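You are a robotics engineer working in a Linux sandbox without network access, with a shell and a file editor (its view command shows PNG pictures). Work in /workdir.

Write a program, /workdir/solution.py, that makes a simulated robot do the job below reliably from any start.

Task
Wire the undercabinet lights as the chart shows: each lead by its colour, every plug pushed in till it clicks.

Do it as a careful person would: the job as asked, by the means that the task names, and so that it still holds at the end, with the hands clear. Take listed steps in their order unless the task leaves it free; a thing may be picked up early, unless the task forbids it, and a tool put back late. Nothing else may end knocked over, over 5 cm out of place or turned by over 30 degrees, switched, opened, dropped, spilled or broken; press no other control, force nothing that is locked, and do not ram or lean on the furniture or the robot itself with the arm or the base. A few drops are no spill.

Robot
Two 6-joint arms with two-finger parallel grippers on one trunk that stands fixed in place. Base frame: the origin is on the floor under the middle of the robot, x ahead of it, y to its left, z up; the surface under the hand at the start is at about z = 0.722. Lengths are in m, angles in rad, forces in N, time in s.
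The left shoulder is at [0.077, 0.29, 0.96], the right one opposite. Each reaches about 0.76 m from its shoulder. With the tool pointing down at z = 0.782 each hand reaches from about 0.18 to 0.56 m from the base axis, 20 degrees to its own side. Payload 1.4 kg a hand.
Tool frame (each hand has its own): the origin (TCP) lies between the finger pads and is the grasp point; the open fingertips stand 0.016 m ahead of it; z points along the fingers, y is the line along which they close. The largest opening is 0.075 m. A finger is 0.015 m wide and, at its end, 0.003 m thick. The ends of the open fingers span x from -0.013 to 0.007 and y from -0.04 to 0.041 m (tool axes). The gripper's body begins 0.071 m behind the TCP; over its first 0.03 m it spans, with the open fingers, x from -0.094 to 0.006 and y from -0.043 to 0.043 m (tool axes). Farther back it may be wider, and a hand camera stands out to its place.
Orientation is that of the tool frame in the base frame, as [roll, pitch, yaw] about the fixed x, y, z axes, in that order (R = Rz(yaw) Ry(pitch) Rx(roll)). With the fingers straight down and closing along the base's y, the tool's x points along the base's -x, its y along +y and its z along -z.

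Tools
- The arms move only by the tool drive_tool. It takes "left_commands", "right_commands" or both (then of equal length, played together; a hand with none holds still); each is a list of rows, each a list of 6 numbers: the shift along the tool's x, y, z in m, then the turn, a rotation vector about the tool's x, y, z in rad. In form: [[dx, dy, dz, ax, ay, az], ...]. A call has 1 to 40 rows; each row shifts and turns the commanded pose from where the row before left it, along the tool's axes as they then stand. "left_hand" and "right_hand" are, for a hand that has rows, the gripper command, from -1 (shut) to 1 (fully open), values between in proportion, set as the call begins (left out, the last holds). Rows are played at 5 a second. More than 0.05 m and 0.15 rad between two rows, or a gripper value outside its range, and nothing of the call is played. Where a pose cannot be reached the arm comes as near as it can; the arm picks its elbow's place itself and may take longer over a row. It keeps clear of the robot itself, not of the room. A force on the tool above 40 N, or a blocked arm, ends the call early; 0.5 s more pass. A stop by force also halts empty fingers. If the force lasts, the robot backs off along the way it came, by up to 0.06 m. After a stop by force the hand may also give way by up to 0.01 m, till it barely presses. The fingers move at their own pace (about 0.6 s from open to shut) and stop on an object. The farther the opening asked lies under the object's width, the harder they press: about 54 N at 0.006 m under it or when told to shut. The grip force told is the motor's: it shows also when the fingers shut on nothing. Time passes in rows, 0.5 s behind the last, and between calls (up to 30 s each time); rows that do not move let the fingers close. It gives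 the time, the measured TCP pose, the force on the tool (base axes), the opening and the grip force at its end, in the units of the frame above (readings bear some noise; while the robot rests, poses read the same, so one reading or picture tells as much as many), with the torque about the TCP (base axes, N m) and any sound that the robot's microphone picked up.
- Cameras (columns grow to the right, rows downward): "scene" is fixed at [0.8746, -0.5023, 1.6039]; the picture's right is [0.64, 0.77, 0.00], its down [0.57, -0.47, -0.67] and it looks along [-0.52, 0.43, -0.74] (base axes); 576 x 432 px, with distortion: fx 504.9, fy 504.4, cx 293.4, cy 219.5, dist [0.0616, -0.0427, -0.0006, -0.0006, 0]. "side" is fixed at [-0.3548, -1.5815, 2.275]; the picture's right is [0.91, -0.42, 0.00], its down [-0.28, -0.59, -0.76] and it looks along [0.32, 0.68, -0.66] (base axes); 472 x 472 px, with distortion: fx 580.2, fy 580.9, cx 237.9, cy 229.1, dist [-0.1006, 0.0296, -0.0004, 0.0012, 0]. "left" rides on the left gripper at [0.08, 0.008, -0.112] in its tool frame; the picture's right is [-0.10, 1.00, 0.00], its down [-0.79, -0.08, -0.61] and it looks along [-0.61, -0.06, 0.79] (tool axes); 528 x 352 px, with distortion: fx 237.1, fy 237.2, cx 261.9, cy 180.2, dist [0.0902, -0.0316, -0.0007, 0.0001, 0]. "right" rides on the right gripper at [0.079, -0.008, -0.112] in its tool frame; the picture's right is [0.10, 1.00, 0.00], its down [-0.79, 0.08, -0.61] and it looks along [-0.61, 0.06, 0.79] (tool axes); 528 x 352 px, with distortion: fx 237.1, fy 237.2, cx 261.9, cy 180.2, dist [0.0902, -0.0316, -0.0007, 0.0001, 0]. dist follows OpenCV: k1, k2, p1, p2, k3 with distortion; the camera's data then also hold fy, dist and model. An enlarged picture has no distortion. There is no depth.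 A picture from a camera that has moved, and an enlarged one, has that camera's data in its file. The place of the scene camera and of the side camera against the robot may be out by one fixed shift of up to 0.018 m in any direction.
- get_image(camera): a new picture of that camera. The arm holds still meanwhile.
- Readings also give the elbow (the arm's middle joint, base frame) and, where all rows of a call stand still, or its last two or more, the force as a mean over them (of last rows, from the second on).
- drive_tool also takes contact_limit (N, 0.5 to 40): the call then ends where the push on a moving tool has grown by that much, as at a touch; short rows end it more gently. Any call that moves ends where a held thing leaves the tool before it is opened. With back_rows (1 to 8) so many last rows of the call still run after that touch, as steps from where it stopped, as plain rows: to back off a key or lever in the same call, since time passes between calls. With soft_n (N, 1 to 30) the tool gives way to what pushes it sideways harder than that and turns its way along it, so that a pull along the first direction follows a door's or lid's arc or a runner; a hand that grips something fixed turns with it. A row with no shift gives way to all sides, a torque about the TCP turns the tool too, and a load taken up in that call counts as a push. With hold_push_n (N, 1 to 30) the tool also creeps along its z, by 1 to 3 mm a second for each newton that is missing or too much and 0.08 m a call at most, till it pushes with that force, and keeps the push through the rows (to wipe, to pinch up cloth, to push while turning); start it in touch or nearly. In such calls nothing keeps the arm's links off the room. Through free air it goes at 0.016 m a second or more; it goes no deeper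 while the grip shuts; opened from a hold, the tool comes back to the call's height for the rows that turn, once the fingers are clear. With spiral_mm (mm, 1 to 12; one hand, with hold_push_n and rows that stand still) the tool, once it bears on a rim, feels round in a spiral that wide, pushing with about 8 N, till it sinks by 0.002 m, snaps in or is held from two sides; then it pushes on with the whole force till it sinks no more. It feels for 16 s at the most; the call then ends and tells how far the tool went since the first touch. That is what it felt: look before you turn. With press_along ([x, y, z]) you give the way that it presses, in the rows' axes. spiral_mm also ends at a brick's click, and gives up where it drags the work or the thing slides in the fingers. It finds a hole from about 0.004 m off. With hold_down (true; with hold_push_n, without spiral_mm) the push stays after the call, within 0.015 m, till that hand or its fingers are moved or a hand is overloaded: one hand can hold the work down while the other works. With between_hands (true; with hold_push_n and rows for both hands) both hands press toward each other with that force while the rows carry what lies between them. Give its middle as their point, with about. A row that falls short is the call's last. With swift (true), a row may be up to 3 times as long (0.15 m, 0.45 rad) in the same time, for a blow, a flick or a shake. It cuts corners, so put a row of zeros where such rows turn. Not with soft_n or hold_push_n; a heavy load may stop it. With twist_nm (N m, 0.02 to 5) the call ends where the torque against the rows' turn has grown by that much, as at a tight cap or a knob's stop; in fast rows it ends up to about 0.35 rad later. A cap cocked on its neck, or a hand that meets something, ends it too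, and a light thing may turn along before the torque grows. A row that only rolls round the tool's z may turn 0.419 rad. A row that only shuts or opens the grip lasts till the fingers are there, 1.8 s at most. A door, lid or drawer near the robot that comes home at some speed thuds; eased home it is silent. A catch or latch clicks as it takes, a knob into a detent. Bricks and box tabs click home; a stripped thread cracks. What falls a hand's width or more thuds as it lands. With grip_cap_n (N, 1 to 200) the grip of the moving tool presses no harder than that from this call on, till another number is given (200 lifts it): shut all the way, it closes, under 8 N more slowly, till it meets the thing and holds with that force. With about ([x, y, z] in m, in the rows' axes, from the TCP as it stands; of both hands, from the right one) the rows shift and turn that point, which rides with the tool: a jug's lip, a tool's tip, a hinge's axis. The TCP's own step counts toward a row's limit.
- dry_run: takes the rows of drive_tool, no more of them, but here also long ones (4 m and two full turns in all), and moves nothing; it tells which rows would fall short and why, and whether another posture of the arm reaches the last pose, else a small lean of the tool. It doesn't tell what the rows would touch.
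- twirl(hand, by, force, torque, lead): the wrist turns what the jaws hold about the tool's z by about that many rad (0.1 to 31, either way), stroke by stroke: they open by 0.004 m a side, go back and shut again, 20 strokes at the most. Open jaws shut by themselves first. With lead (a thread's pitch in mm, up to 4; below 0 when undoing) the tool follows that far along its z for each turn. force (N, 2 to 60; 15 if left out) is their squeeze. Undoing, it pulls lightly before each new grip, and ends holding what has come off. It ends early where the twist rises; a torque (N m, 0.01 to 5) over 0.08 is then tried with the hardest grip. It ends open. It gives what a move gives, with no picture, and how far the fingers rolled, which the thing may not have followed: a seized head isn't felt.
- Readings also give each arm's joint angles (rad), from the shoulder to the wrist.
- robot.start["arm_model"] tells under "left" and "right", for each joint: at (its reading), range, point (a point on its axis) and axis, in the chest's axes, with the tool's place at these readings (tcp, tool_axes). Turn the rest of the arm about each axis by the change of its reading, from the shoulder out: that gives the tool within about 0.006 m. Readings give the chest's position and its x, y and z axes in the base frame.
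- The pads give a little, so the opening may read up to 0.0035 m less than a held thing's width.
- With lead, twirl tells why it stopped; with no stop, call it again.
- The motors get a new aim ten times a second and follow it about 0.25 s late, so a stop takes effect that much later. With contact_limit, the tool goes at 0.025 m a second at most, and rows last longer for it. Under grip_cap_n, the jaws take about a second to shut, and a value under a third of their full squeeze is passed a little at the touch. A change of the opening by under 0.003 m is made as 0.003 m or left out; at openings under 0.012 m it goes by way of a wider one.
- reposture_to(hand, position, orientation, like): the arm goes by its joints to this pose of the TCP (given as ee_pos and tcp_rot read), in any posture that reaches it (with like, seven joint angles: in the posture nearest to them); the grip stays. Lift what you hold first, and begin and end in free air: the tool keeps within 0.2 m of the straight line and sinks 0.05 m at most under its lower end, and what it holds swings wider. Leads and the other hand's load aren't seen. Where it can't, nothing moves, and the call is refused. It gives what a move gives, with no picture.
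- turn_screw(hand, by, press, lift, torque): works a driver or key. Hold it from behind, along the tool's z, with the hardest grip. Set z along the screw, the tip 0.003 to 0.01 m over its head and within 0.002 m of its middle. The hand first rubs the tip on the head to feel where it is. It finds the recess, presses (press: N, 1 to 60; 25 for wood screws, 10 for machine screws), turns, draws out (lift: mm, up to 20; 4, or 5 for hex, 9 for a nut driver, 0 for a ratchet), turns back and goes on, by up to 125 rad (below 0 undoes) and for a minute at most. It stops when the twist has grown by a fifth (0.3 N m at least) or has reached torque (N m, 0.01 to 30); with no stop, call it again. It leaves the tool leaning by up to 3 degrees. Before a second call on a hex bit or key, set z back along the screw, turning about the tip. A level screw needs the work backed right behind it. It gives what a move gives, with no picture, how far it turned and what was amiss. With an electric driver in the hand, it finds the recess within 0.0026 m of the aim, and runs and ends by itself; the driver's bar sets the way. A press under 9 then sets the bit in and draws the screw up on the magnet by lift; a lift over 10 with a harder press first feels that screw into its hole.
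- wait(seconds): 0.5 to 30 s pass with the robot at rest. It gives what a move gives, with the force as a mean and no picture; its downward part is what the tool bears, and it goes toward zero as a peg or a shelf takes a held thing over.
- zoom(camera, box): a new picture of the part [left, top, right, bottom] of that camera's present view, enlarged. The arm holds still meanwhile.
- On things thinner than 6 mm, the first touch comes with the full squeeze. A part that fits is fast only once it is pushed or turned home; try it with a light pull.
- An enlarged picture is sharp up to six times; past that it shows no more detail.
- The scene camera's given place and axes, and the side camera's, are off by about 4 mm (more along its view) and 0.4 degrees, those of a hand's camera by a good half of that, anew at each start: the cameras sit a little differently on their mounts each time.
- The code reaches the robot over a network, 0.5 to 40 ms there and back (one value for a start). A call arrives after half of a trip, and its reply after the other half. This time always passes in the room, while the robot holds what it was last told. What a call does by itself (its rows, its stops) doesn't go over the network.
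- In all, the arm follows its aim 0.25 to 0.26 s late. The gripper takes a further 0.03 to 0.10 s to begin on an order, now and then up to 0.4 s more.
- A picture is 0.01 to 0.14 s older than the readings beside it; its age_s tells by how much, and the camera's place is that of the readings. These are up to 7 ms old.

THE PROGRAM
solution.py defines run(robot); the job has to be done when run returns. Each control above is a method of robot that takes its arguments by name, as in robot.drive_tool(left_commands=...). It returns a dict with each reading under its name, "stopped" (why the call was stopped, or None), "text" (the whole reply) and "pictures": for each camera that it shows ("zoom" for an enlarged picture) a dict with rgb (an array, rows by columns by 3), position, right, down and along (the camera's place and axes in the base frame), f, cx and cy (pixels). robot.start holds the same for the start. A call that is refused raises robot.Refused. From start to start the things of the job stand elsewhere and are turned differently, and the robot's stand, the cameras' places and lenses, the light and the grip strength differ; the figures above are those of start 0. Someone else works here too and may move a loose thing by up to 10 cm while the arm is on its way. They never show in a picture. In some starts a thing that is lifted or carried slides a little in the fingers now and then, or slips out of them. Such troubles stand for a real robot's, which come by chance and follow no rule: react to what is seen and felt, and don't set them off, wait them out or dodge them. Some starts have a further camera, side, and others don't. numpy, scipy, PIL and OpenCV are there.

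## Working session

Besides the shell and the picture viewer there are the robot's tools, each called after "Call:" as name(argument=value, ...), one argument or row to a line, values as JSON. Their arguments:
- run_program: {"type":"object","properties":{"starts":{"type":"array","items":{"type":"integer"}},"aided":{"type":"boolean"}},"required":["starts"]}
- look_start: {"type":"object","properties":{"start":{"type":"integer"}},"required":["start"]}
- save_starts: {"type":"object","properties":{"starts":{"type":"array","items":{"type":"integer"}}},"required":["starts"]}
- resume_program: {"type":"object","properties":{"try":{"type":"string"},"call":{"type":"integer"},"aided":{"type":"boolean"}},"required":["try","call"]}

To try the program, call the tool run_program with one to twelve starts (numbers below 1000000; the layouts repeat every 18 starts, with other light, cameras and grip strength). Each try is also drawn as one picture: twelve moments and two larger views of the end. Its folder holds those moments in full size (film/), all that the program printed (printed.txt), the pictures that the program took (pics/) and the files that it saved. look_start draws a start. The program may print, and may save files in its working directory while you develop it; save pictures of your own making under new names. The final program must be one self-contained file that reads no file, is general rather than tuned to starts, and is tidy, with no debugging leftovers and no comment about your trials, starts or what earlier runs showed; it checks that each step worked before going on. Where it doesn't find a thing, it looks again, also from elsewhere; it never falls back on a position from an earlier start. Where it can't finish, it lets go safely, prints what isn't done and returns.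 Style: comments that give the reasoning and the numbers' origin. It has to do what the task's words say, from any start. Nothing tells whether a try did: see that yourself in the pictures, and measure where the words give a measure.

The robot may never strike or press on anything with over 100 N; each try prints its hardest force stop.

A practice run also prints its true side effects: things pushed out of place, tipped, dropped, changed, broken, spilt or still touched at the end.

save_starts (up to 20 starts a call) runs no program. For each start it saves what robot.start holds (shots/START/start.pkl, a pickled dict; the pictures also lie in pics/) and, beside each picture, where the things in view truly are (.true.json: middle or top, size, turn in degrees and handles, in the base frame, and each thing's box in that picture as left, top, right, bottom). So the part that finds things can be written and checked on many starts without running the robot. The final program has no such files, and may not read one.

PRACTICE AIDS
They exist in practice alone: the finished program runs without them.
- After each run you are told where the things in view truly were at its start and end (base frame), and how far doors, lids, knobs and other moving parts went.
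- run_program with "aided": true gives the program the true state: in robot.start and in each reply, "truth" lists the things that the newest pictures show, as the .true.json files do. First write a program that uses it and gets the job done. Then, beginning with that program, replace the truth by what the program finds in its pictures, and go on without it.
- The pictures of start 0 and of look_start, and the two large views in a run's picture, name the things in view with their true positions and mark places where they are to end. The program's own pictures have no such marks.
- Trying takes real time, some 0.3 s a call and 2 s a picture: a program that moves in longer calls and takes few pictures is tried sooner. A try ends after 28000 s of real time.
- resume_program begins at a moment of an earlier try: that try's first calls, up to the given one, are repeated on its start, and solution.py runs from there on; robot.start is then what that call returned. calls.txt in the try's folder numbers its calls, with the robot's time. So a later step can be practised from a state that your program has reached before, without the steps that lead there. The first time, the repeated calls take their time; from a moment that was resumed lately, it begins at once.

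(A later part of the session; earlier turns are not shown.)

```bash
cd /workdir && cat src/a_geom.py src/b_vision.py
```

```text
import itertools
import math

import cv2
import numpy as np
from scipy.spatial.transform import Rotation

# ---------------------------------------------------------------------------
# The job and its parts
# ---------------------------------------------------------------------------
# All planning is in the board's frame: x = 0 is the plane of the socket faces,
# with +x into the sockets, y = 0 is the dimmer's middle and z = 0 the table.
# The parts' sizes were measured in close pictures from many sides.

# The chart, row by row. The dimmer's socket is named first.
CHART = {
    "red": ("DIMMER IN", "DRIVER OUT"),
    "blue": ("DIMMER B", "SINK"),
    "green": ("DIMMER C", "RANGE"),
    "yellow": ("DIMMER A", "BAR"),
}
SOCKET_Y = {
    "DRIVER OUT": 0.2397, "SINK": 0.145, "DIMMER IN": 0.069, "DIMMER A": 0.023,
    "DIMMER B": -0.023, "DIMMER C": -0.069, "RANGE": -0.145, "BAR": -0.233,
}
SOCKET_Z, SOCKET_RADIUS = 0.0351, 0.0031
# Boxes as (low corner, high corner, edge radius): four white units, the black
# driver, and the brown board under them.
UNIT_SPANS = [(-0.095, 0.095), (0.1068, 0.183), (-0.183, -0.1068), (-0.271, -0.1948), (0.1948, 0.2842)]
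UNIT_TOP = 0.0555
BOXES = [(np.array([0, a, 0.0178]), np.array([0.0862, b, UNIT_TOP]), 0.0042) for a, b in UNIT_SPANS]
BOXES.append((np.array([-0.0193, -0.2781, 0]), np.array([0.1297, 0.292, 0.0168]), 0.001))
DRIVER, BOARD = 4, 5

# A plug's frame: origin in the middle of its coloured body, x toward the pin.
BODY_HALF = np.array([0.0139, 0.00686, 0.00686])
BODY_EDGE_RADIUS = 0.0025
PIN_LENGTH = BOOT_LENGTH = 0.010
PIN_RADIUS = 0.0028
BOOT_RADII = (0.00436, 0.00288)  # at the body and at the cord
CORD_RADIUS = 0.002

TABLE_HEIGHT = 0.722  # in the base frame, as the task gives it
TABLE_FRONT = -0.24

# ---------------------------------------------------------------------------
# Geometry. A pose is a 4 x 4 matrix; a twist is a shift and a rotation vector.
# ---------------------------------------------------------------------------


def turn(vector):
    return cv2.Rodrigues(np.asarray(vector, float))[0]


def rotation_vector(matrix):
    return cv2.Rodrigues(np.ascontiguousarray(matrix))[0].ravel()


def pose(position=(0, 0, 0), rotation=np.eye(3)):
    result = np.eye(4)
    result[:3, :3], result[:3, 3] = rotation, position
    return result


def inverse(frame):
    return pose(-frame[:3, :3].T @ frame[:3, 3], frame[:3, :3].T)


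def place(frame, points):
    return np.asarray(points, float) @ frame[:3, :3].T + frame[:3, 3]


def shifted(frame, shift):
    return pose(frame[:3, 3] + shift, frame[:3, :3])


def nudged(frame, twist):
    """The frame shifted, and turned about its own origin, along the outer axes."""
    return pose(frame[:3, 3] + twist[:3], turn(twist[3:]) @ frame[:3, :3])


def difference(goal, frame):
    """The twist that nudges frame onto goal."""
    angle = Rotation.from_matrix(goal[:3, :3] @ frame[:3, :3].T).as_rotvec()
    return np.r_[goal[:3, 3] - frame[:3, 3], angle]


def box_corners(low, high):
    return np.array(list(itertools.product(*zip(low, high))))


def gap_to_box(points, low, high):
    return np.linalg.norm(np.maximum(np.maximum(low - points, points - high), 0), axis=-1)


def wrapped(angle):
    return (angle + math.pi) % (2 * math.pi) - math.pi


def flat(x, y, z, heading):
    return pose((x, y, z), turn([0, 0, heading]))


def heading_of(frame):
    return math.atan2(frame[1, 0], frame[0, 0])


FINGERS_DOWN = np.diag([-1.0, 1.0, -1.0])


def hand_pose(position, heading=0.0, pitch=0.0, roll=0.0):
    """A tool pose. At heading 0 its camera is on the robot's side; pitch leans the fingers forward."""
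    return pose(position, turn([0, 0, heading]) @ turn([roll, 0, 0]) @ turn([0, -pitch, 0]) @ FINGERS_DOWN)


def hand_angles(frame):
    heading, roll, tilt = Rotation.from_matrix(frame[:3, :3] @ FINGERS_DOWN).as_euler("ZXY")
    return np.array([heading, -tilt, roll])


# ---------------------------------------------------------------------------
# Pictures
# ---------------------------------------------------------------------------


def camera_pose(picture):
    axes = np.stack([picture["right"], picture["down"], picture["along"]], 1)
    return pose(picture["position"], Rotation.from_matrix(axes).as_matrix())


# A finger is a wedge on a rack as deep as the gripper's body. Sections in the tool frame: front x, back x,
# thickness, z.
FINGER_END, FINGER_ROOT, FINGER_RACK = np.array([
    (0.007, -0.013, 0.005, 0.018), (0.008, -0.072, 0.032, -0.05), (0.008, -0.094, 0.036, -0.052)])


def finger_hulls(width):
    """Convex hulls, in the tool frame, that cover the two fingers and the gripper's body."""
    hulls = [[(x, sign * (width / 2 + y), z) for front, back, thickness, z in (FINGER_END, FINGER_ROOT)
              for x in (front, back) for y in (-0.001, thickness)] for sign in (-1, 1)]
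    half = max(0.046, width / 2 + 0.03)
    hulls.append([(x, y, z) for x in (0.008, -0.09) for y in (-half, half) for z in (-0.05, -0.13)])
    return hulls


class View:
    """An undistorted picture with the pose of its camera in the board's frame."""

    def __init__(self, picture, camera):
        self.focal = np.array([picture["f"], picture.get("fy", picture["f"])])
        self.centre = np.array([picture["cx"], picture["cy"]])
        rgb = np.ascontiguousarray(picture["rgb"])
        self.hidden = np.zeros(rgb.shape[:2], np.uint8)
        if picture.get("dist") is not None:
            lens = np.diag([*self.focal, 1.0])
            lens[:2, 2] = self.centre
            rgb = cv2.undistort(rgb, lens, np.array(picture["dist"], float))
            self.hidden[rgb.max(2) == 0] = 1
        self.rgb = rgb.astype(np.float32)
        self.camera = camera

    def hide(self, points, camera=None):
        """Leave out what the convex hull of these points covers."""
        corners = np.clip(self.pixels(points, camera), -1e5, 1e5)
        cv2.fillConvexPoly(self.hidden, cv2.convexHull(np.round(corners).astype(np.int32)), 1)

    def hide_gripper(self, mount, width):
        for hull in finger_hulls(width):
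            self.hide(hull, mount)
        self.hidden = cv2.dilate(self.hidden, np.ones((7, 7), np.uint8))

    def pixels(self, points, camera=None):
        local = place(inverse(self.camera if camera is None else camera), points)
        return local[..., :2] / np.maximum(local[..., 2:], 1e-3) * self.focal + self.centre

    def rays(self, pixels):
        flat_part = (np.asarray(pixels, float) - self.centre) / self.focal
        return np.concatenate([flat_part, np.ones_like(flat_part[..., :1])], -1) @ self.camera[:3, :3].T

    def on_level(self, pixels, height):
        """Where the pixels' rays meet the level plane at that height."""
        rays, eye = self.rays(pixels), self.camera[:3, 3]
        return eye + rays * (height - eye[2]) / np.minimum(rays[..., 2:], -1e-3)

    def shows(self, points, border=4):
        """Which points fall inside the picture and beside the gripper."""
        pixels = self.pixels(points)
        rows, columns = self.hidden.shape
        inside = (pixels > border).all(-1) & (pixels < [columns - border - 1, rows - border - 1]).all(-1)
        inside &= place(inverse(self.camera), points)[..., 2] > 0.02
        spots = np.where(inside[..., None], pixels, 0).astype(int)
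        return inside & (self.hidden[spots[..., 1], spots[..., 0]] == 0)

    def scale(self, point):
        """Pixels per metre at that point."""
        return self.focal[0] / max(place(inverse(self.camera), point)[2], 0.02)


def sample(image, pixels):
    pixels = np.asarray(pixels, np.float32)
    return cv2.remap(image, pixels[..., 0], pixels[..., 1], cv2.INTER_LINEAR, borderMode=cv2.BORDER_REPLICATE)


# ---------------------------------------------------------------------------
# Fitting a known shape to the edges in a picture
# ---------------------------------------------------------------------------
# An outline is an array of rows: point (3), outward normal (3), tangent (3),
# and the index of the image channel that falls when one steps outward there.


def outline_rows(points, normals, tangents, channel):
    rows = np.zeros((len(points), 10))
    rows[:, :3], rows[:, 3:6], rows[:, 6:9], rows[:, 9] = points, normals, tangents, channel
    return rows


def box_outline(low, high, radius, eye, step, channel):
    """The silhouette of a box with rounded edges, as seen from eye."""
    low, high = low + radius, high - radius
    rows = []
    for along in range(3):
        i, j = (along + 1) % 3, (along + 2) % 3
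        count = max(2, int((high[along] - low[along]) / step))
        for sign_i, sign_j in ((-1, -1), (-1, 1), (1, -1), (1, 1)):
            points = np.zeros((count, 3))
            points[:, along] = low[along] + (high[along] - low[along]) * (np.arange(count) + 0.5) / count
            points[:, i], points[:, j] = high[i] if sign_i > 0 else low[i], high[j] if sign_j > 0 else low[j]
            ahead_i, ahead_j = (eye[i] - points[0, i]) * sign_i, (eye[j] - points[0, j]) * sign_j
            if ahead_i * ahead_j < 0:  # one of the edge's two faces is seen, the other not
                normal = np.zeros(3)
                normal[i], normal[j] = sign_i * abs(ahead_j), sign_j * abs(ahead_i)
                normal /= np.linalg.norm(normal)
                rows.append(outline_rows(points + radius * normal, normal, np.eye(3)[along], channel))
    return np.vstack(rows)


def behind_box(points, eye, low, high):
    """Which points the box hides from eye."""
    way = eye - points
    way = np.where(np.abs(way) < 1e-9, 1e-9, way)
    first, second = (low - points) / way, (high - points) / way
    enters, leaves = np.minimum(first, second).max(1), np.maximum(first, second).min(1)
    return (enters < leaves) & (leaves > 0)


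def find_edges(view, channels, outline, frame, reach):
    """Search across the outline, reach pixels to either side, for the steepest fall of its channel."""
    points = place(frame, outline[:, :3])
    pixels = view.pixels(points)
    tangent = view.pixels(points + 1e-4 * outline[:, 6:9] @ frame[:3, :3].T) - pixels
    outward = view.pixels(points + 1e-4 * outline[:, 3:6] @ frame[:3, :3].T) - pixels
    across = tangent[:, ::-1] * [1, -1] / (np.linalg.norm(tangent, axis=1, keepdims=True) + 1e-12)
    across *= np.sign((across * outward).sum(1, keepdims=True))
    steps = np.arange(-reach - 1, reach + 1.01, 0.5)
    probes = pixels[:, None] + steps[:, None] * across[:, None]
    profiles = np.zeros(probes.shape[:2], np.float32)
    for index, channel in enumerate(channels):
        own = outline[:, 9] == index
        if own.any():
            profiles[own] = sample(channel, probes[own])
    fall, offsets = profiles[:, :-3] - profiles[:, 3:], (steps[3:] + steps[:-3]) / 2
    best = 1 + (fall * np.exp(-0.5 * (offsets / reach) ** 2))[:, 1:-1].argmax(1)
    before, peak, after = (fall[np.arange(len(best)), best + k] for k in (-1, 0, 1))
    found = (peak > 0.12) & (peak >= before) & (peak >= after)  # channels are scaled to a contrast near 1
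    offset = offsets[best] + 0.25 * (before - after) / np.minimum(before - 2 * peak + after, -1e-6)
    edges = pixels + offset[:, None] * across
    # The true edge lies where the colour is halfway between that on its two sides.
    steps = np.linspace(-2, 2, 9)
    colours = sample(view.rgb, edges[:, None] + steps[:, None] * across[:, None])
    contrast = colours[:, :1] - colours[:, -1:]
    inside = ((colours - colours[:, -1:]) * contrast).sum(2) / ((contrast ** 2).sum(2) + 1e-6)
    offset = np.clip((inside[:, 1:] + inside[:, :-1]).sum(1) / 4 - 2, -1, 1)
    return found, edges + offset[:, None] * across, across


class Fit:
    """A shape's pose fitted to a picture's edges, held by a Gaussian prior on its twist.

    outline_at(frame) gives the visible outline. noise is an edge's error in pixels, set well above the
    true scatter because neighbouring edges err alike. share tells how much of the outline was matched.
    """

    def __init__(self, view, channels, outline_at, prior, covariance, reaches, noise, start=None):
        self.frame = prior if start is None else start
        self.covariance, self.count, self.share = covariance, 0, 0.0
        stiffness = np.linalg.inv(covariance)
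        for reach in reaches:
            outline = outline_at(self.frame)
            if len(outline) < 8:
                self.count, self.share = 0, 0.0
                return
            found, edges, across = find_edges(view, channels, outline, self.frame, reach)
            local, edges, across = outline[found, :3], edges[found], across[found]
            for _ in range(5):
                points = place(self.frame, local)
                pixels = view.pixels(points)
                miss = ((pixels - edges) * across).sum(1)
                slope = np.stack([((view.pixels(points + 1e-5 * axis) - pixels) * across).sum(1) / 1e-5
                                  for axis in np.eye(3)], 1)
                jacobian = np.hstack([slope, np.cross(points - self.frame[:3, 3], slope)])
                weight = 1 / (1 + (miss / max(0.6, reach / 3)) ** 2) ** 2 / noise ** 2
                information = stiffness + jacobian.T @ (jacobian * weight[:, None])
                pull = stiffness @ difference(prior, self.frame) - jacobian.T @ (weight * miss)
                self.frame = nudged(self.frame, np.linalg.solve(information, pull))
            self.covariance = np.linalg.inv(information)
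            self.count = int((np.abs(miss) < 1.0).sum())
            self.share = self.count / len(outline)


# ---------------------------------------------------------------------------
# Seeing the board
# ---------------------------------------------------------------------------


def hole_outline(y, z, count):
    angles = np.arange(count) * 2 * math.pi / count
    normals = np.stack([0 * angles, np.cos(angles), np.sin(angles)], 1)
    return outline_rows([0, y, z] + SOCKET_RADIUS * normals, normals, np.cross(normals, [1, 0, 0]), 1)


def board_outline(view, frame):
    eye = place(inverse(frame), view.camera[:3, 3])
    rows = []
    for index, (low, high, radius) in enumerate(BOXES):
        own = box_outline(low, high, radius, eye, 0.004, int(index >= DRIVER))
        for other, (low, high, _) in enumerate(BOXES):
            if other != index:
                own = own[~behind_box(own[:, :3], eye, low + 0.001, high - 0.001)]
        rows.append(own)
    if eye[0] < -0.04:  # the holes show only from well in front of them
        rows += [hole_outline(y, SOCKET_Z, 16) for y in SOCKET_Y.values()]
    rows = np.vstack(rows)
    return rows[view.shows(place(frame, rows[:, :3]))]


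def fit_board(view, prior, covariance, reaches, start=None, board=np.eye(4)):
    """Fit a frame in which the board stands at the pose board."""
    bright = np.sqrt(view.rgb.mean(2) + 8) / 5  # the root evens out edges in light and in shade

    def outline_at(frame):
        outline = board_outline(view, frame @ board)
        outline[:, :3] += board[:3, 3]
        return outline

    return Fit(view, [bright, -bright], outline_at, prior, covariance, reaches, 1.5, start)


def sketch_board(view, camera, shrink, border):
    """A small drawing of the board's blue channel: white units, dark board and driver, mid-grey table."""
    rows, columns = view.hidden.shape
    sketch = np.zeros((rows // shrink + 2 * border, columns // shrink + 2 * border), np.float32)

    def draw(low, high, shade):
        points = np.array([(x, y, z) for x in np.linspace(low[0], high[0], 3)
                           for y in np.linspace(low[1], high[1], 12) for z in (low[2], high[2])])
        points = points[place(inverse(camera), points)[:, 2] > 0.03]
        if len(points) > 2:
            corners = np.clip((view.pixels(points, camera) + 0.5) / shrink - 0.5 + border, -3000, 3000)
            cv2.fillConvexPoly(sketch, cv2.convexHull(np.round(corners * 8).astype(np.int32)), shade, shift=3)

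    low, high, _ = BOXES[BOARD]
    draw(low - [0.04, 0.04, 0], high * [1, 1, 0] + [0.03, 0.04, 0], 0.55)
    draw(low, high, 0.2)
    for index in sorted(range(BOARD), key=lambda i: -abs(np.mean(UNIT_SPANS[i]) - camera[1, 3])):
        low, high, _ = BOXES[index]
        draw(low, high, 0.2 if index == DRIVER else 0.5)
        if index != DRIVER:
            if camera[0, 3] < 0:
                draw(low, [low[0], high[1], high[2]], 0.9)
            draw([low[0], low[1], high[2]], high, 1.0)
    return sketch


def match_board(view, cameras, reach):
    """Slide the board's sketch over the picture, up to reach rad, for each supposed camera pose.

    Gives (correlation, camera pose turned so that the sketch fits), the best first.
    """
    shrink = max(1, round(view.focal[0] / 80))
    border = int(reach * view.focal[0] / shrink)
    rows, columns = view.hidden.shape
    size = (columns // shrink, rows // shrink)
    blue = cv2.resize(view.rgb[..., 2] / 255, size, interpolation=cv2.INTER_AREA)
    seen = (cv2.resize(np.float32(view.hidden), size, interpolation=cv2.INTER_AREA) < 0.1).astype(np.float32)

    def slide(big, small):
        return cv2.matchTemplate(big, small, cv2.TM_CCORR)

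    matches = []
    for camera in cameras:
        sketch = sketch_board(view, camera, shrink, border)
        drawn = np.float32(sketch > 0)
        area = slide(drawn, seen) + 1e-6
        sum_sketch, sum_blue = slide(sketch, seen), slide(drawn, blue * seen)
        spread = (slide(sketch ** 2, seen) - sum_sketch ** 2 / area) * (slide(drawn, blue ** 2 * seen) - sum_blue ** 2 / area)
        score = (slide(sketch, blue * seen) - sum_sketch * sum_blue / area) / np.sqrt(np.maximum(spread, 1e-3))
        score *= np.minimum(1, area / (0.5 * area[border, border] + 1))  # a small overlap proves little
        down, right = (np.array(np.unravel_index(score.argmax(), score.shape)) - border) * shrink / view.focal[0]
        matches.append((float(score.max()), camera @ pose(rotation=turn([-down, right, 0]))))
    return sorted(matches, key=lambda match: -match[0])


def locate_board(picture):
    """Fit the board's frame, in the base frame, to an overview picture."""
    view = View(picture, camera_pose(picture))
    given, middle = view.camera, np.array([0.05, 0, 0.04])
    # The guesses cover all of the table that both arms reach, and a board that faces the robot.
    guesses = [inverse(flat(x, y, TABLE_HEIGHT, heading)) @ given
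               for x in np.arange(0.35, 0.66, 0.075) for y in np.arange(-0.225, 0.23, 0.075)
               for heading in np.arange(-0.16, 0.17, 0.08)]
    fits = []
    for _, camera in match_board(view, guesses, 0.05)[:16]:
        # The match turned the camera; slide the board over the table to the same effect.
        spot = view.on_level(view.pixels(middle, camera), TABLE_HEIGHT + middle[2])
        guess = flat(*spot, heading_of(given @ inverse(camera))) @ pose(-middle)
        fits.append(fit_board(view, guess, np.diag([0.03, 0.03, 0.02, 0.01, 0.01, 0.05]) ** 2, (8, 6, 4, 3, 2)))
    return max(fits, key=lambda fit: fit.count)
```

```bash
cd /workdir && cat src/c_plugs.py
```

```text
# ---------------------------------------------------------------------------
# Seeing plugs and cords
# ---------------------------------------------------------------------------


def colour_masks(rgb):
    """Where each lead's colour shows.

    Log ratios don't change in shade. As (red/green, green/blue) they are about (1.0, 0.1) for red,
    (-0.4, -0.5) for blue, (-0.6, 0.45) for green, (0.2, 1.2) for yellow, (0.15, 0.3) for the table and
    (0.5, 0.2) for the board; each limit lies about halfway to the nearest of these.
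    """
    logs = np.log(cv2.GaussianBlur(rgb, (0, 0), 0.6) + 8)
    warm, lime = logs[..., 0] - logs[..., 1], logs[..., 1] - logs[..., 2]
    return {
        "red": (warm > 0.66) & (lime < 0.6),
        "blue": (lime < -0.2) & (warm < -0.12),
        "green": (warm < -0.25) & (lime > 0.12),
        "yellow": (lime > 0.72) & (warm < 0.5) & (warm > -0.1),
    }


# Mixes of red, green and blue that are high on the plug and near zero or below on wood, grey and black.
OPPONENTS = {"red": (1, -1.2, 0), "blue": (-0.6, -0.2, 0.8), "green": (-0.9, 0.9, 0), "yellow": (0.5, 0.5, -1.45)}


def plug_outline(view, frame):
    """The silhouette of the body (channel 0) and of the black boot (channel 1)."""
    eye = place(inverse(frame), view.camera[:3, 3])
    sight = eye / np.linalg.norm(eye)
    side = np.cross([1, 0, 0], sight)
    side /= np.linalg.norm(side)
    angles = (np.arange(24)[:, None] + 0.5) * math.pi / 12
    normals = np.cos(angles) * side + np.sin(angles) * np.cross(side, sight)
    corners = np.sign(normals) * (BODY_HALF - BODY_EDGE_RADIUS) + BODY_EDGE_RADIUS * normals
    body = np.vstack([box_outline(-BODY_HALF, BODY_HALF, BODY_EDGE_RADIUS, eye, 0.0007, 0),
                      outline_rows(corners, normals, np.cross(normals, sight), 0)])
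    # Pin, boot and cord hide a strip of the end that faces the camera.
    for end, radius in ((1, PIN_RADIUS), (-1, BOOT_RADII[0])):
        if end * eye[0] > BODY_HALF[0]:
            corners = np.array([[end * BODY_HALF[0], -radius, -radius], [end * 0.04, radius, radius]])
            body = body[~behind_box(body[:, :3], eye, corners.min(0), corners.max(0))]
    part = np.linspace(0.15, 0.9, 8)[:, None]
    radius = BOOT_RADII[0] + (BOOT_RADII[1] - BOOT_RADII[0]) * part
    axis = -(BODY_HALF[0] + BOOT_LENGTH * part) * [1, 0, 0]
    boot = [outline_rows(axis + sign * radius * side, sign * side, (1, 0, 0), 1) for sign in (-1, 1)]
    if sight[0] < -0.5:  # from behind, the near half of the boot's foot stands out against the body
        near = np.cross(side, [1, 0, 0])
        normals = np.cos(angles[:12]) * side + np.sin(angles[:12]) * near
        boot.append(outline_rows(BOOT_RADII[0] * normals - BODY_HALF * [1, 0, 0], normals, np.cross(normals, [1, 0, 0]), 1))
    boot = np.vstack(boot)
    return np.vstack([body, boot[~behind_box(boot[:, :3], eye, 0.0002 - BODY_HALF, BODY_HALF)]])


def plug_channels(view, colour):
    """The plug's tint and the boot's darkness.

    The tint begins a little above the background's, and levels off so that a face with a pale sheen still
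    counts as plug.
    """
    tint = view.rgb @ np.float32(OPPONENTS[colour]) / (view.rgb.max(2) + 15)
    floor = max(0.0, float(np.median(tint)) + 0.08)
    return [np.tanh(np.maximum(tint - floor, 0) / 0.25), -np.sqrt(view.rgb.max(2) + 8) / 3]


def fit_plug(view, colour, guesses, spreads, gripped=False):
    """Fit a plug to its edges from each guess in turn, and give the best fit.

    spreads is the doubt of a guess along and about the plug's own axes.
    """
    channels = plug_channels(view, colour)

    def outline_at(frame):
        outline = plug_outline(view, frame)
        if gripped:  # the pads cover the flanks
            outline = outline[np.abs(outline[:, 0]) > BODY_HALF[0] - BODY_EDGE_RADIUS]
        return outline[view.shows(place(frame, outline[:, :3]))]

    axes = np.kron(np.eye(2), guesses[0][:3, :3])
    covariance = axes @ np.diag(np.square(spreads)) @ axes.T
    # From 3 mm down to 3 pixels; the tint falls up to 2 pixels outside the true edge.
    reaches = np.geomspace(max(3.0, 0.003 * view.scale(guesses[0][:3, 3])), 3.0, 5)
    fits = []
    for guess in guesses:
        fits.append(Fit(view, channels, outline_at, guess, covariance, reaches, 1.0))
        if fits[-1].share > 0.85:
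            break
    # The first guess is the likeliest, so another has to be clearly better.
    return max(fits, key=lambda fit: fit.share * (fit.count >= 30) + 0.08 * (fit is fits[0]))


def rolled(frame, angle):
    return frame @ pose(rotation=turn([angle, 0, 0]))


def upright(plug, across=None):
    """The plug's frame, rolled till its y is level, or nearest to across. Its pin is round, so roll is free."""
    if across is None:
        across = np.cross([0, 0, 1], plug[:3, 0])
    return rolled(plug, math.atan2(across @ plug[:3, 2], across @ plug[:3, 1]))


def edge_roll(plug):
    """By how much the plug is rolled off the nearest of its four flat sides."""
    return wrapped(4 * math.atan2(plug[2, 1], plug[2, 2])) / 4


def fit_loose_plug(view, colour, rough):
    """Fit a plug that lies about there. Its springy cord may hold it on an edge or on its pin, and so a little higher."""

    def resting(frame, floor):
        height = max(np.abs(frame[2, :3]) @ BODY_HALF, abs(frame[2, 0]) * (BODY_HALF[0] + PIN_LENGTH - PIN_RADIUS) + PIN_RADIUS)
        return pose(view.on_level(view.pixels(frame[:3, 3]), floor + height), frame[:3, :3])

    def fit_from(floor, height_doubt):
        guesses = [resting(rolled(rough @ pose(rotation=turn([0, tilt, 0])), roll), floor)
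                   for tilt in (0, 0.3, -0.3, 0.6) for roll in (0, 0.4, -0.4, 0.78)]
        for _ in range(2):  # the second pass is no longer held back by the rough guess
            fit = fit_plug(view, colour, guesses, (0.005, 0.005, height_doubt, 0.2, 0.1, 0.2))
            fit.frame = fit.frame if floor else resting(fit.frame, 0)
            guesses = [fit.frame]
        return fit

    lying = fit_from(0, 0.0012)
    if lying.share > 0.75:  # a right fit matches 0.8 to 0.95 of the outline
        return lying
    # On another lead's cord, on the board or on a unit, only its size tells how high it is.
    raised = max((fit_from(floor, 0.01) for floor in (0.012, 0.03, UNIT_TOP)), key=lambda fit: fit.share)
    return raised if raised.share > max(0.7, lying.share + 0.12) and raised.frame[2, 3] > lying.frame[2, 3] else lying


def fit_socket(view, socket):
    """The middle of a socket's hole, as this view shows it on the plane of the faces."""
    bright = np.sqrt(view.rgb.mean(2) + 8) / 5
    rim = hole_outline(0, 0, 32)

    def outline_at(frame):
        return rim[view.shows(place(frame, rim[:, :3]))]

    covariance = np.diag([1e-5, 0.001, 0.001, 1e-5, 1e-5, 1e-5]) ** 2
    return Fit(view, [bright, -bright], outline_at, pose((0, SOCKET_Y[socket], SOCKET_Z)), covariance, (6, 4, 2), 1.0)


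def on_table(points):
    """Which points are on the table or just over its edge, leaving out the chart behind the board."""
    x, y = points[..., 0], np.abs(points[..., 1])
    return (x > -0.32) & (y < 0.76) & (x < np.where(y < 0.4, 0.14, 0.32))


def coloured_points(view):
    """For each colour, the points (x, y) of the bare table that it covers in the view, on a 2 mm grid."""
    points = {}
    for colour, mask in colour_masks(view.rgb).items():
        mask = cv2.morphologyEx(np.uint8(mask & (view.hidden == 0)), cv2.MORPH_OPEN, np.ones((2, 2), np.uint8))
        spots = view.on_level(np.argwhere(mask)[:, ::-1], CORD_RADIUS)
        spots = spots[on_table(spots) & (gap_to_box(spots, *BOXES[BOARD][:2]) > 0)]
        points[colour] = np.unique(np.round(spots[:, :2] / 0.002), axis=0) * 0.002
    return points


def spot_plugs(view, colour):
    """Rough poses of the plugs of that colour that lie on the table, the best first.

    A pose is good if the body's corners and edges all fall on the colour, the boot falls on black and
    the colour goes on behind the boot.
    """
    height, mask = BODY_HALF[2], np.uint8(colour_masks(view.rgb)[colour] & (view.hidden == 0))
    thickness = cv2.distanceTransform(mask, cv2.DIST_L2, 5)
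    rows, columns = np.nonzero(thickness > 1.5)
    if not len(rows):
        return []
    spots = view.on_level(np.stack([columns, rows], 1), height)
    scale = view.focal[0] / np.maximum(place(inverse(view.camera), spots)[:, 2], 0.02)
    # A cord is 4 mm thick and a plug 14 mm: only a plug, or a knot of cord, has a core 4.5 mm inside.
    core = thickness[rows, columns] / scale
    spots = spots[(core > 0.0045) & (core < 0.016) & on_table(spots)]
    spots = np.unique(np.round(spots / 0.002), axis=0) * 0.002
    spots[:, 2] = height
    if not len(spots):
        return []
    spots = spots[::1 + len(spots) // 600]
    body = np.array([(x, y, z) for x in np.linspace(-0.0125, 0.0125, 5)
                     for y in (-0.0055, 0.0055) for z in (-0.004, 0.0055)])
    boot = np.array([(-BODY_HALF[0] - x, y, 0) for x in (0.003, 0.005, 0.007) for y in (-0.002, 0, 0.002)])
    cord = np.array([(-0.024 - 0.008 * math.cos(a), 0.008 * math.sin(a), z) for a in (-0.5, -0.25, 0, 0.25, 0.5) for z in (-0.002, 0.002)])
    coloured = cv2.GaussianBlur(np.float32(mask), (0, 0), 0.7)
    # The boot is under half as bright as the plug beside it.
    bright = view.rgb.max(2)
    black = np.float32(np.clip(1.6 - 2 * bright / np.median(bright[mask > 0]), 0, 1) * (1 - coloured))
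    black[view.hidden > 0] = 0.7  # an unseen end is likelier to be the boot than a grey pin is
    # A plug lies flat or, less often, nose down.
    rotations = [turn([0, 0, heading]) @ turn([0, tilt, 0]) for tilt in (0, 0.6) for heading in np.arange(48) * math.pi / 24]
    scores = np.zeros((len(spots), len(rotations)))
    for index, rotation in enumerate(rotations):
        on_body, on_boot, on_cord = (sample(image, view.pixels(spots[:, None] + points @ rotation.T))
                                     for image, points in ((coloured, body), (black, boot), (coloured, cord)))
        scores[:, index] = on_body.mean(1) + 0.3 * on_boot.mean(1) + 0.15 * on_cord.max(1) + 0.15 * rotation[2, 0]
    found = []
    while scores.max() > 0.8 and len(found) < 4:
        spot, index = np.unravel_index(scores.argmax(), scores.shape)
        found.append(pose(spots[spot], rotations[index]))
        local = place(inverse(found[-1]), spots)
        scores[(np.abs(local[:, 0]) < 0.022) & (np.abs(local[:, 1]) < 0.012)] = 0
    return found


# ---------------------------------------------------------------------------
# The hand camera's place on its gripper
# ---------------------------------------------------------------------------

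FINGERTIP = np.array([0.0055, 0.002, 0.0155])  # the corner that the camera sees; y is beyond half the opening


def mount_from_fingertips(pictures, mount, width):
    """The camera's true pose in the tool frame, from pictures with the fingers open, or None.

    The camera may sit a centimetre off its given place, mostly along its view. The two fingertips, a
    known way apart, fix that. The brightest of several pictures has table behind both dark fingers.
    """
    views = [View(picture, mount) for picture in pictures]
    bright = np.max([view.rgb.max(2) for view in views], 0)
    bright = cv2.resize(bright, None, fx=4, fy=4, interpolation=cv2.INTER_CUBIC)
    tips = np.array([FINGERTIP * [1, sign, 1] + [0, sign * width / 2, 0] for sign in (-1, 1)])
    seen = []
    for column, row in views[0].pixels(tips):
        left, top = int(column * 4) - 80, int(row * 4) - 70
        window = bright[top:top + 160, left:left + 160]
        dark = window < (np.percentile(window, 3) + np.percentile(window, 70)) / 2
        labels = cv2.connectedComponents(dark.astype(np.uint8))[1]
        if not labels[-1].any():
            return None
        rows, columns = np.nonzero(labels == np.bincount(labels[-1][labels[-1] > 0]).argmax())
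        apex = rows <= rows.min() + 4
        seen.append([(left + columns[apex].mean() + 0.5) / 4 - 0.5, (top + rows.min()) / 4 - 0.5])
    rays = views[0].rays(seen)
    lengths = np.linalg.lstsq(np.stack([-rays[0], rays[1]], 1), tips[1] - tips[0], rcond=None)[0]
    eyes = tips - rays * lengths[:, None]
    if np.linalg.norm(eyes[0] - eyes[1]) > 0.002 or np.linalg.norm(eyes[0] - mount[:3, 3]) > 0.03:
        return None
    return pose(eyes.mean(0), mount[:3, :3])
```

```bash
cd /workdir && cat src/d_arm.py
```

```text
# ---------------------------------------------------------------------------
# An arm: its kinematics, what its camera has taught about its errors, its moves
# ---------------------------------------------------------------------------


class Trouble(Exception):
    """A step didn't work out; the job looks again and tries anew."""


JOINTS = [0, 1, 3, 4, 5, 6]  # the readings list seven joints, of which the third is fixed
ELBOW = 2  # among the six that move; it reads 0 when straight
MOST_FOLDED = 2.85  # beyond this the wrist comes so near the shoulder that the joints swing wide for a small step
MAX_OPENING = 0.075
CRUISE_HEIGHT = 0.11  # of the TCP; the fingertips then clear the units by 4 cm

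# The true tool pose is the read one plus errors, which are learnt from pictures of the board. With their
# spread before any picture: joint zero offsets, joint sag per metre of lever, the board's place and turn
# against the shoulder, the camera's turn on its mount, a rest that changes as the arm moves, and the
# readings' noise, which is new after each move.
OFFSETS, SAG, SHIFT, TILT, MOUNT, REST, NOISE = (
    slice(a, b) for a, b in ((0, 6), (6, 12), (12, 15), (15, 18), (18, 21), (21, 27), (27, 33)))
ERROR_SPREAD = np.array([0.05] * 6 + [0.08] * 6 + [0.02, 0.02, 0.01] + [0.015, 0.015, 0.05] + [0.005] * 3
                        + [0.001] * 3 + [0.004] * 3 + [0.001] * 6)

# The robot's own shoulder slab in the base frame, and balls (centre, radius) in the tool frame that cover the
# camera, the gripper's body and the wrist. They match the poses that dry_run tells as falling short.
SLAB = np.array([[-0.2, -0.6, 0.75], [0.155, 0.6, 0.85]])
HAND_BALLS = np.array([(0.08, 0, -0.112, 0.038), (-0.044, 0, -0.10, 0.058), (-0.044, 0, -0.17, 0.058)])

# N m per rad of each joint, from how far the joints give way under a push.
STIFFNESS = np.array([330, 330, 330, 13, 12.5, 12.5])


class Arm:
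    def __init__(self, robot, side, board):
        self.robot, self.side, self.to_base, self.from_base = robot, side, board, inverse(board)
        start = robot.start
        model = start["arm_model"][side]
        chest = self.from_base @ pose(start["chest position"], np.array(start["chest axes"]).T)
        self.zero, self.limits = np.array(model["at"])[JOINTS], np.array(model["range"])[JOINTS]
        self.limits[ELBOW, 1] = MOST_FOLDED
        self.points = place(chest, np.array(model["point"])[JOINTS])
        self.axes = np.array(model["axis"])[JOINTS] @ chest[:3, :3].T
        self.axes /= np.linalg.norm(self.axes, axis=1, keepdims=True)
        self.home = chest @ pose(model["tcp"], np.array(model["tool_axes"]).T)
        self.home[:3, :3] = Rotation.from_matrix(self.home[:3, :3]).as_matrix()
        self.errors, self.doubt = np.zeros(len(ERROR_SPREAD)), np.diag(ERROR_SPREAD ** 2)
        self.joints, self.sounds = self.zero, ""
        self.take(start)
        self.mount = inverse(self.read) @ self.from_base @ camera_pose(start["pictures"][side])

    # -- kinematics

    def chain(self, joints):
        """The tool pose that these joint angles would read as, and its Jacobian."""
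        rotation, shift, axes, points = np.eye(3), np.zeros(3), [], []
        for axis, point, angle in zip(self.axes, self.points, joints - self.zero):
            axes.append(rotation @ axis)
            points.append(rotation @ point + shift)
            rotation = rotation @ turn(axis * angle)
            shift = points[-1] - rotation @ point
        tool = pose(shift, rotation) @ self.home
        return tool, np.vstack([np.cross(axes, tool[:3, 3] - np.array(points)).T, np.transpose(axes)])

    def solve(self, reading, joints):
        """Joint angles near the given ones at which the tool reads so, or None."""
        for _ in range(30):
            tool, jacobian = self.chain(joints)
            miss = np.r_[reading[:3, 3] - tool[:3, 3], rotation_vector(reading[:3, :3] @ tool[:3, :3].T)]
            if np.abs(miss).max() < 2e-4:
                return joints
            step = np.linalg.solve(jacobian.T @ jacobian + 1e-5 * np.eye(6), jacobian.T @ miss)
            joints = joints + step * min(1, 0.5 / np.abs(step).max())
        return None

    def guess(self, tool):
        """A posture to start solving from: the start's, swung toward the tool and rolled to its heading."""
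        azimuth, joints = self.azimuth(tool[:3, 3]), self.zero.copy()
        swing = azimuth - self.azimuth(self.home[:3, 3])
        joints[0] += swing * self.axes[0, 2]
        joints[5] += (self.angles(tool)[0] - self.angles(self.home)[0] - swing) * self.axes[5, 2]
        return joints

    def azimuth(self, position):
        return math.atan2(position[1] - self.points[0, 1], position[0] - self.points[0, 0])

    def angles(self, tool):
        """Heading, pitch and roll, with the heading counted the way that the wrist can get there."""
        angles, azimuth = hand_angles(tool), self.azimuth(tool[:3, 3])
        angles[0] = azimuth + wrapped(angles[0] - azimuth)
        return angles

    # -- errors

    def error_at(self, joints):
        """The twist from the read to the true tool pose, and how it depends on the errors."""
        tool, jacobian = self.chain(joints)
        lever = jacobian[2]
        arm = np.cross(np.eye(3), tool[:3, 3] - self.points[1]).T
        slope = np.hstack([jacobian, jacobian * lever, np.eye(6)[:, :3], np.vstack([arm, np.eye(3)]),
                           np.vstack([np.zeros((3, 3)), tool[:3, :3]]), np.eye(6), jacobian])
        bent = self.chain(joints + self.errors[OFFSETS] + self.errors[SAG] * lever)[0]
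        return difference(nudged(bent, slope[:, SHIFT.start:] @ self.errors[SHIFT.start:]), tool), slope

    def reading_for(self, tool, joints=None):
        """What the arm reads when the tool is truly at that pose, and its joints there (None if out of reach)."""
        if joints is None:
            joints = self.guess(tool)
        reading = tool
        for _ in range(3):
            reading = nudged(tool, -self.error_at(joints)[0])
            joints = self.solve(reading, joints)
            if joints is None:
                break
        return reading, joints

    def allows(self, reading, joints, margin):
        """Whether the joints are margin rad inside their ranges, and the hand is clear of the robot."""
        if joints is None or (joints < self.limits[:, 0] + margin).any() or (joints > self.limits[:, 1] - margin).any():
            return False
        return self.room(reading) > margin / 6

    def room(self, reading):
        """How far the hand keeps from the robot's shoulder slab."""
        balls = place(self.to_base @ reading, HAND_BALLS[:, :3])
        return (gap_to_box(balls, *SLAB) - HAND_BALLS[:, 3]).min()

    def cramped(self, tool):
        """Whether a soft wrist, which trails a long move by up to 2 cm, might touch the robot at that pose."""
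        return self.room(self.reading_for(tool)[0]) < 0.025

    def reaches(self, *tools, margin=0.06):
        return all(self.allows(*self.reading_for(tool), margin) for tool in tools)

    def pressing(self, tool, point, force):
        """The command, and its joints, that makes the tool push along x at that point with that force.

        The wrist is far softer than the shoulder, so a command straight ahead would tip the plug and jam it.
        Each joint is instead aimed beyond its place by the torque that the push takes, over its stiffness.
        """
        reading, joints = self.reading_for(tool)
        if joints is None:
            return reading, None
        unloaded, jacobian = self.chain(joints)
        push = np.array([force, 0, 0])
        joints = joints + jacobian.T @ np.r_[push, np.cross(point - tool[:3, 3], push)] / STIFFNESS
        return nudged(reading, difference(self.chain(joints)[0], unloaded)), joints

    def take(self, reply):
        """Take over the readings of a reply."""
        self.reply, before = reply, self.joints
        self.joints = np.array(reply[self.side + "_joint angles"])[JOINTS]
        self.read = self.from_base @ pose(reply[self.side + "_ee_pos"],
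                                          Rotation.from_euler("xyz", reply[self.side + "_tcp_rot"]).as_matrix())
        self.width = reply[self.side + "_width"]
        self.force = self.from_base[:3, :3] @ reply[self.side + "_contact_force"]
        keep = np.ones(len(self.errors))
        keep[REST] = math.exp(-np.linalg.norm(self.joints - before) / 0.6)  # the rest holds only nearby
        keep[NOISE] = np.array_equal(self.joints, before)
        self.errors = self.errors * keep
        self.doubt = self.doubt * np.outer(keep, keep) + np.diag((1 - keep ** 2) * ERROR_SPREAD ** 2)
        self.tool = nudged(self.read, self.error_at(self.joints)[0])

    # -- looking

    def look(self, around=None, magnify=3):
        """A picture from the hand's camera; with around, an enlarged one about that point."""
        if around is None:
            picture = self.robot.get_image(camera=self.side)["pictures"][self.side]
        else:
            whole = self.robot.start["pictures"][self.side]
            size = np.array(whole["rgb"].shape[1::-1])
            middle = View(whole, self.tool @ self.mount).pixels(around)
            corner = np.clip(middle - size / magnify / 2, 0, size - size / magnify)
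            box = [int(value) for value in (*corner, *(corner + size / magnify))]
            picture = self.robot.zoom(camera=self.side, box=box)["pictures"]["zoom"]
        # An enlarged picture may come with axes of its own.
        given = self.from_base @ camera_pose(picture)
        own = pose(self.mount[:3, 3], self.read[:3, :3].T @ given[:3, :3])
        view = View(picture, self.tool @ own)
        view.picture, view.mount = picture, own
        view.width = self.width  #D
        return view

    def learn(self, view):
        """Fit the board in a view taken at the present pose and update the errors (a Kalman step)."""
        view.hide_gripper(view.mount, self.width)
        slope = self.error_at(self.joints)[1]
        covariance = slope @ self.doubt @ slope.T
        # Fit the board's place against the tool, so that the twist is about the TCP, like the errors'.
        about = pose(self.tool[:3, 3])
        spread = view.focal[0] * math.sqrt(np.trace(covariance[3:, 3:]) + np.trace(covariance[:3, :3]) / 0.2 ** 2)
        starts = [np.eye(4)]
        if spread > 6:
            cameras = [view.camera @ pose((0, 0, nearer), turn([0, 0, spin]))
                       for spin in (-0.08, -0.04, 0, 0.04, 0.08) for nearer in (-0.02, 0, 0.02)]
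            starts += [view.camera @ inverse(camera) for _, camera in match_board(view, cameras, 0.22)[:3]]
        reaches = (12, 8, 5, 3, 2) if spread > 6 else (6, 4, 2.5, 2)
        fit = max((fit_board(view, about, covariance, reaches, start @ about, inverse(about)) for start in starts),
                  key=lambda fit: fit.count)
        if fit.count < 60 or fit.share < 0.45:
            say('learn failed', fit.count, round(fit.share, 2)); keep('nolearn', view)  #D
            return False
        twist = difference(about @ inverse(fit.frame) @ self.tool, self.tool)
        say('learn', fit.count, round(fit.share, 2), round(spread, 1), mm(twist))  #D
        gain = self.doubt @ slope.T @ np.linalg.inv(covariance)
        goal = nudged(self.tool, twist)
        self.doubt = self.doubt - gain @ (covariance - fit.covariance) @ gain.T
        for _ in range(3):  # the model is slightly curved, so the step is repeated on what is left
            self.errors = self.errors + gain @ difference(goal, self.tool)
            self.take(self.reply)
        view.camera = self.tool @ view.mount
        return True

    def take_bearings(self):
        """Learn from a new picture, and tell whether that worked. If not, the hand gets a second to stop swinging."""
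        return self.learn(self.look()) or self.drive([], rest=3) and self.learn(self.look())

    def measure(self, held):
        """A held plug's pose by a picture alone; under load the arm bends beyond what its joints read."""
        before = self.errors, self.doubt
        self.doubt = self.doubt.copy()
        self.doubt[REST, REST] += np.diag([0.003] * 3 + [0.01] * 3) ** 2
        self.take_bearings()
        plug = self.tool @ held
        self.errors, self.doubt = before
        self.take(self.reply)
        return plug

    # -- moving

    def path(self, goals, step):
        """The readings, one a row, that lead through the goals in straight lines.

        Where a line leaves the arm's reach, the joints take the direct way to its next point in reach.
        """
        readings, joints, last = [], self.joints, self.tool
        for goal in goals:
            first, second = self.angles(last), self.angles(goal)
            way = goal[:3, 3] - last[:3, 3]
            count = max(1, math.ceil(max(np.linalg.norm(way) / step, np.linalg.norm(second - first) / 0.12)))
            skipped = 0
            for part in np.arange(1, count + 1) / count:
                tool = hand_pose(last[:3, 3] + part * way, *(first + part * (second - first)))
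                reading, ahead = self.reading_for(tool, joints)
                if not self.allows(reading, ahead, 0):
                    skipped += 2
                    continue
                readings += [self.chain(joints + (ahead - joints) * k / (skipped + 1))[0] for k in range(1, skipped + 1)]
                readings.append(reading)
                joints, skipped = ahead, 0
            if skipped:
                raise Trouble("a place is out of the %s arm's reach" % self.side)
            last = goal
        return readings

    def drive(self, readings, opening=None, rest=2, start=None, **options):
        """Go through the readings. The rows begin at the read pose, so the command keeps its lead over it."""
        rows, last = [], self.read if start is None else start
        for reading in readings:
            twist = difference(reading, last)
            count = 1 + int(max(np.linalg.norm(twist[:3]) / 0.045, np.linalg.norm(twist[3:]) / 0.14))
            for _ in range(count):
                rows.append((twist.reshape(2, 3) @ last[:3, :3] / count).ravel().tolist())
                last = nudged(last, twist / count)
        rows += [[0.0] * 6] * rest
        if opening is not None:
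            options[self.side + "_hand"] = 2 * opening / MAX_OPENING - 1
        for first in range(0, len(rows), 40):
            self.take(self.robot.drive_tool(**{self.side + "_commands": rows[first:first + 40]}, **options))
            self.sounds += "".join(line for line in self.reply["text"].splitlines() if "heard" in line)
            if self.reply["stopped"]:
                say("STOPPED", extra(self.reply))  #D
                return False
        return True

    def move(self, *goals, step=0.025, **options):
        if not self.drive(self.path(goals, step), **options):
            raise Trouble("the %s arm was stopped: %s" % (self.side, self.reply["stopped"]))

    def settle(self, goal, support=math.inf):
        """Take out the soft joints' lag, unless something bears the hand up with over support newtons."""
        for _ in range(3):
            miss = difference(goal, self.tool)
            if self.force[2] > support or np.linalg.norm(miss[:3]) < 0.0015 and np.linalg.norm(miss[3:]) < 0.02:
                break
            self.move(nudged(self.tool, 0.85 * miss), rest=1)

    def grip(self, opening):
        """Set the fingers, and tell where they have stopped."""
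        self.drive([], opening, rest=4)
        return self.width

    def above(self, tool, height):
        """A pose in reach over the tool at that height or more, leaning differently where it must."""
        heading, pitch, _ = self.angles(tool)
        spot = np.array([*tool[:2, 3], max(height, tool[2, 3])])
        azimuth = self.azimuth(spot)
        for inward in (0, 0.03, -0.03, 0.06):
            for lean in (0, 0.15, -0.15, 0.3, -0.3, 0.45, -0.45, 0.6):
                raised = hand_pose(spot - inward * np.array([math.cos(azimuth), math.sin(azimuth), 0]), heading, pitch + lean)
                if self.reaches(raised, margin=0.02):
                    return raised
        raise Trouble("the %s arm finds no way up" % self.side)

    def leaning_out(self, position, heading, lean):
        """A tool pose with the fingers leant away from the shoulder, which lets the hand rise higher."""
        azimuth = self.azimuth(position)
        tilt = turn(lean * np.array([math.sin(azimuth), -math.cos(azimuth), 0]))
        return pose(position, tilt @ hand_pose(position, heading)[:3, :3])

    def travel(self, goal, height=CRUISE_HEIGHT, **options):
        """Go up, across and down. Close by the robot, take out the lag before going down."""
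        up, over = self.above(self.tool, height), self.above(goal, height)
        if self.cramped(goal):
            self.move(up, over, step=0.035, **options)
            self.settle(over)
            self.move(goal, step=0.012, **options)
        else:
            self.move(up, over, goal, step=0.035, **options)
```

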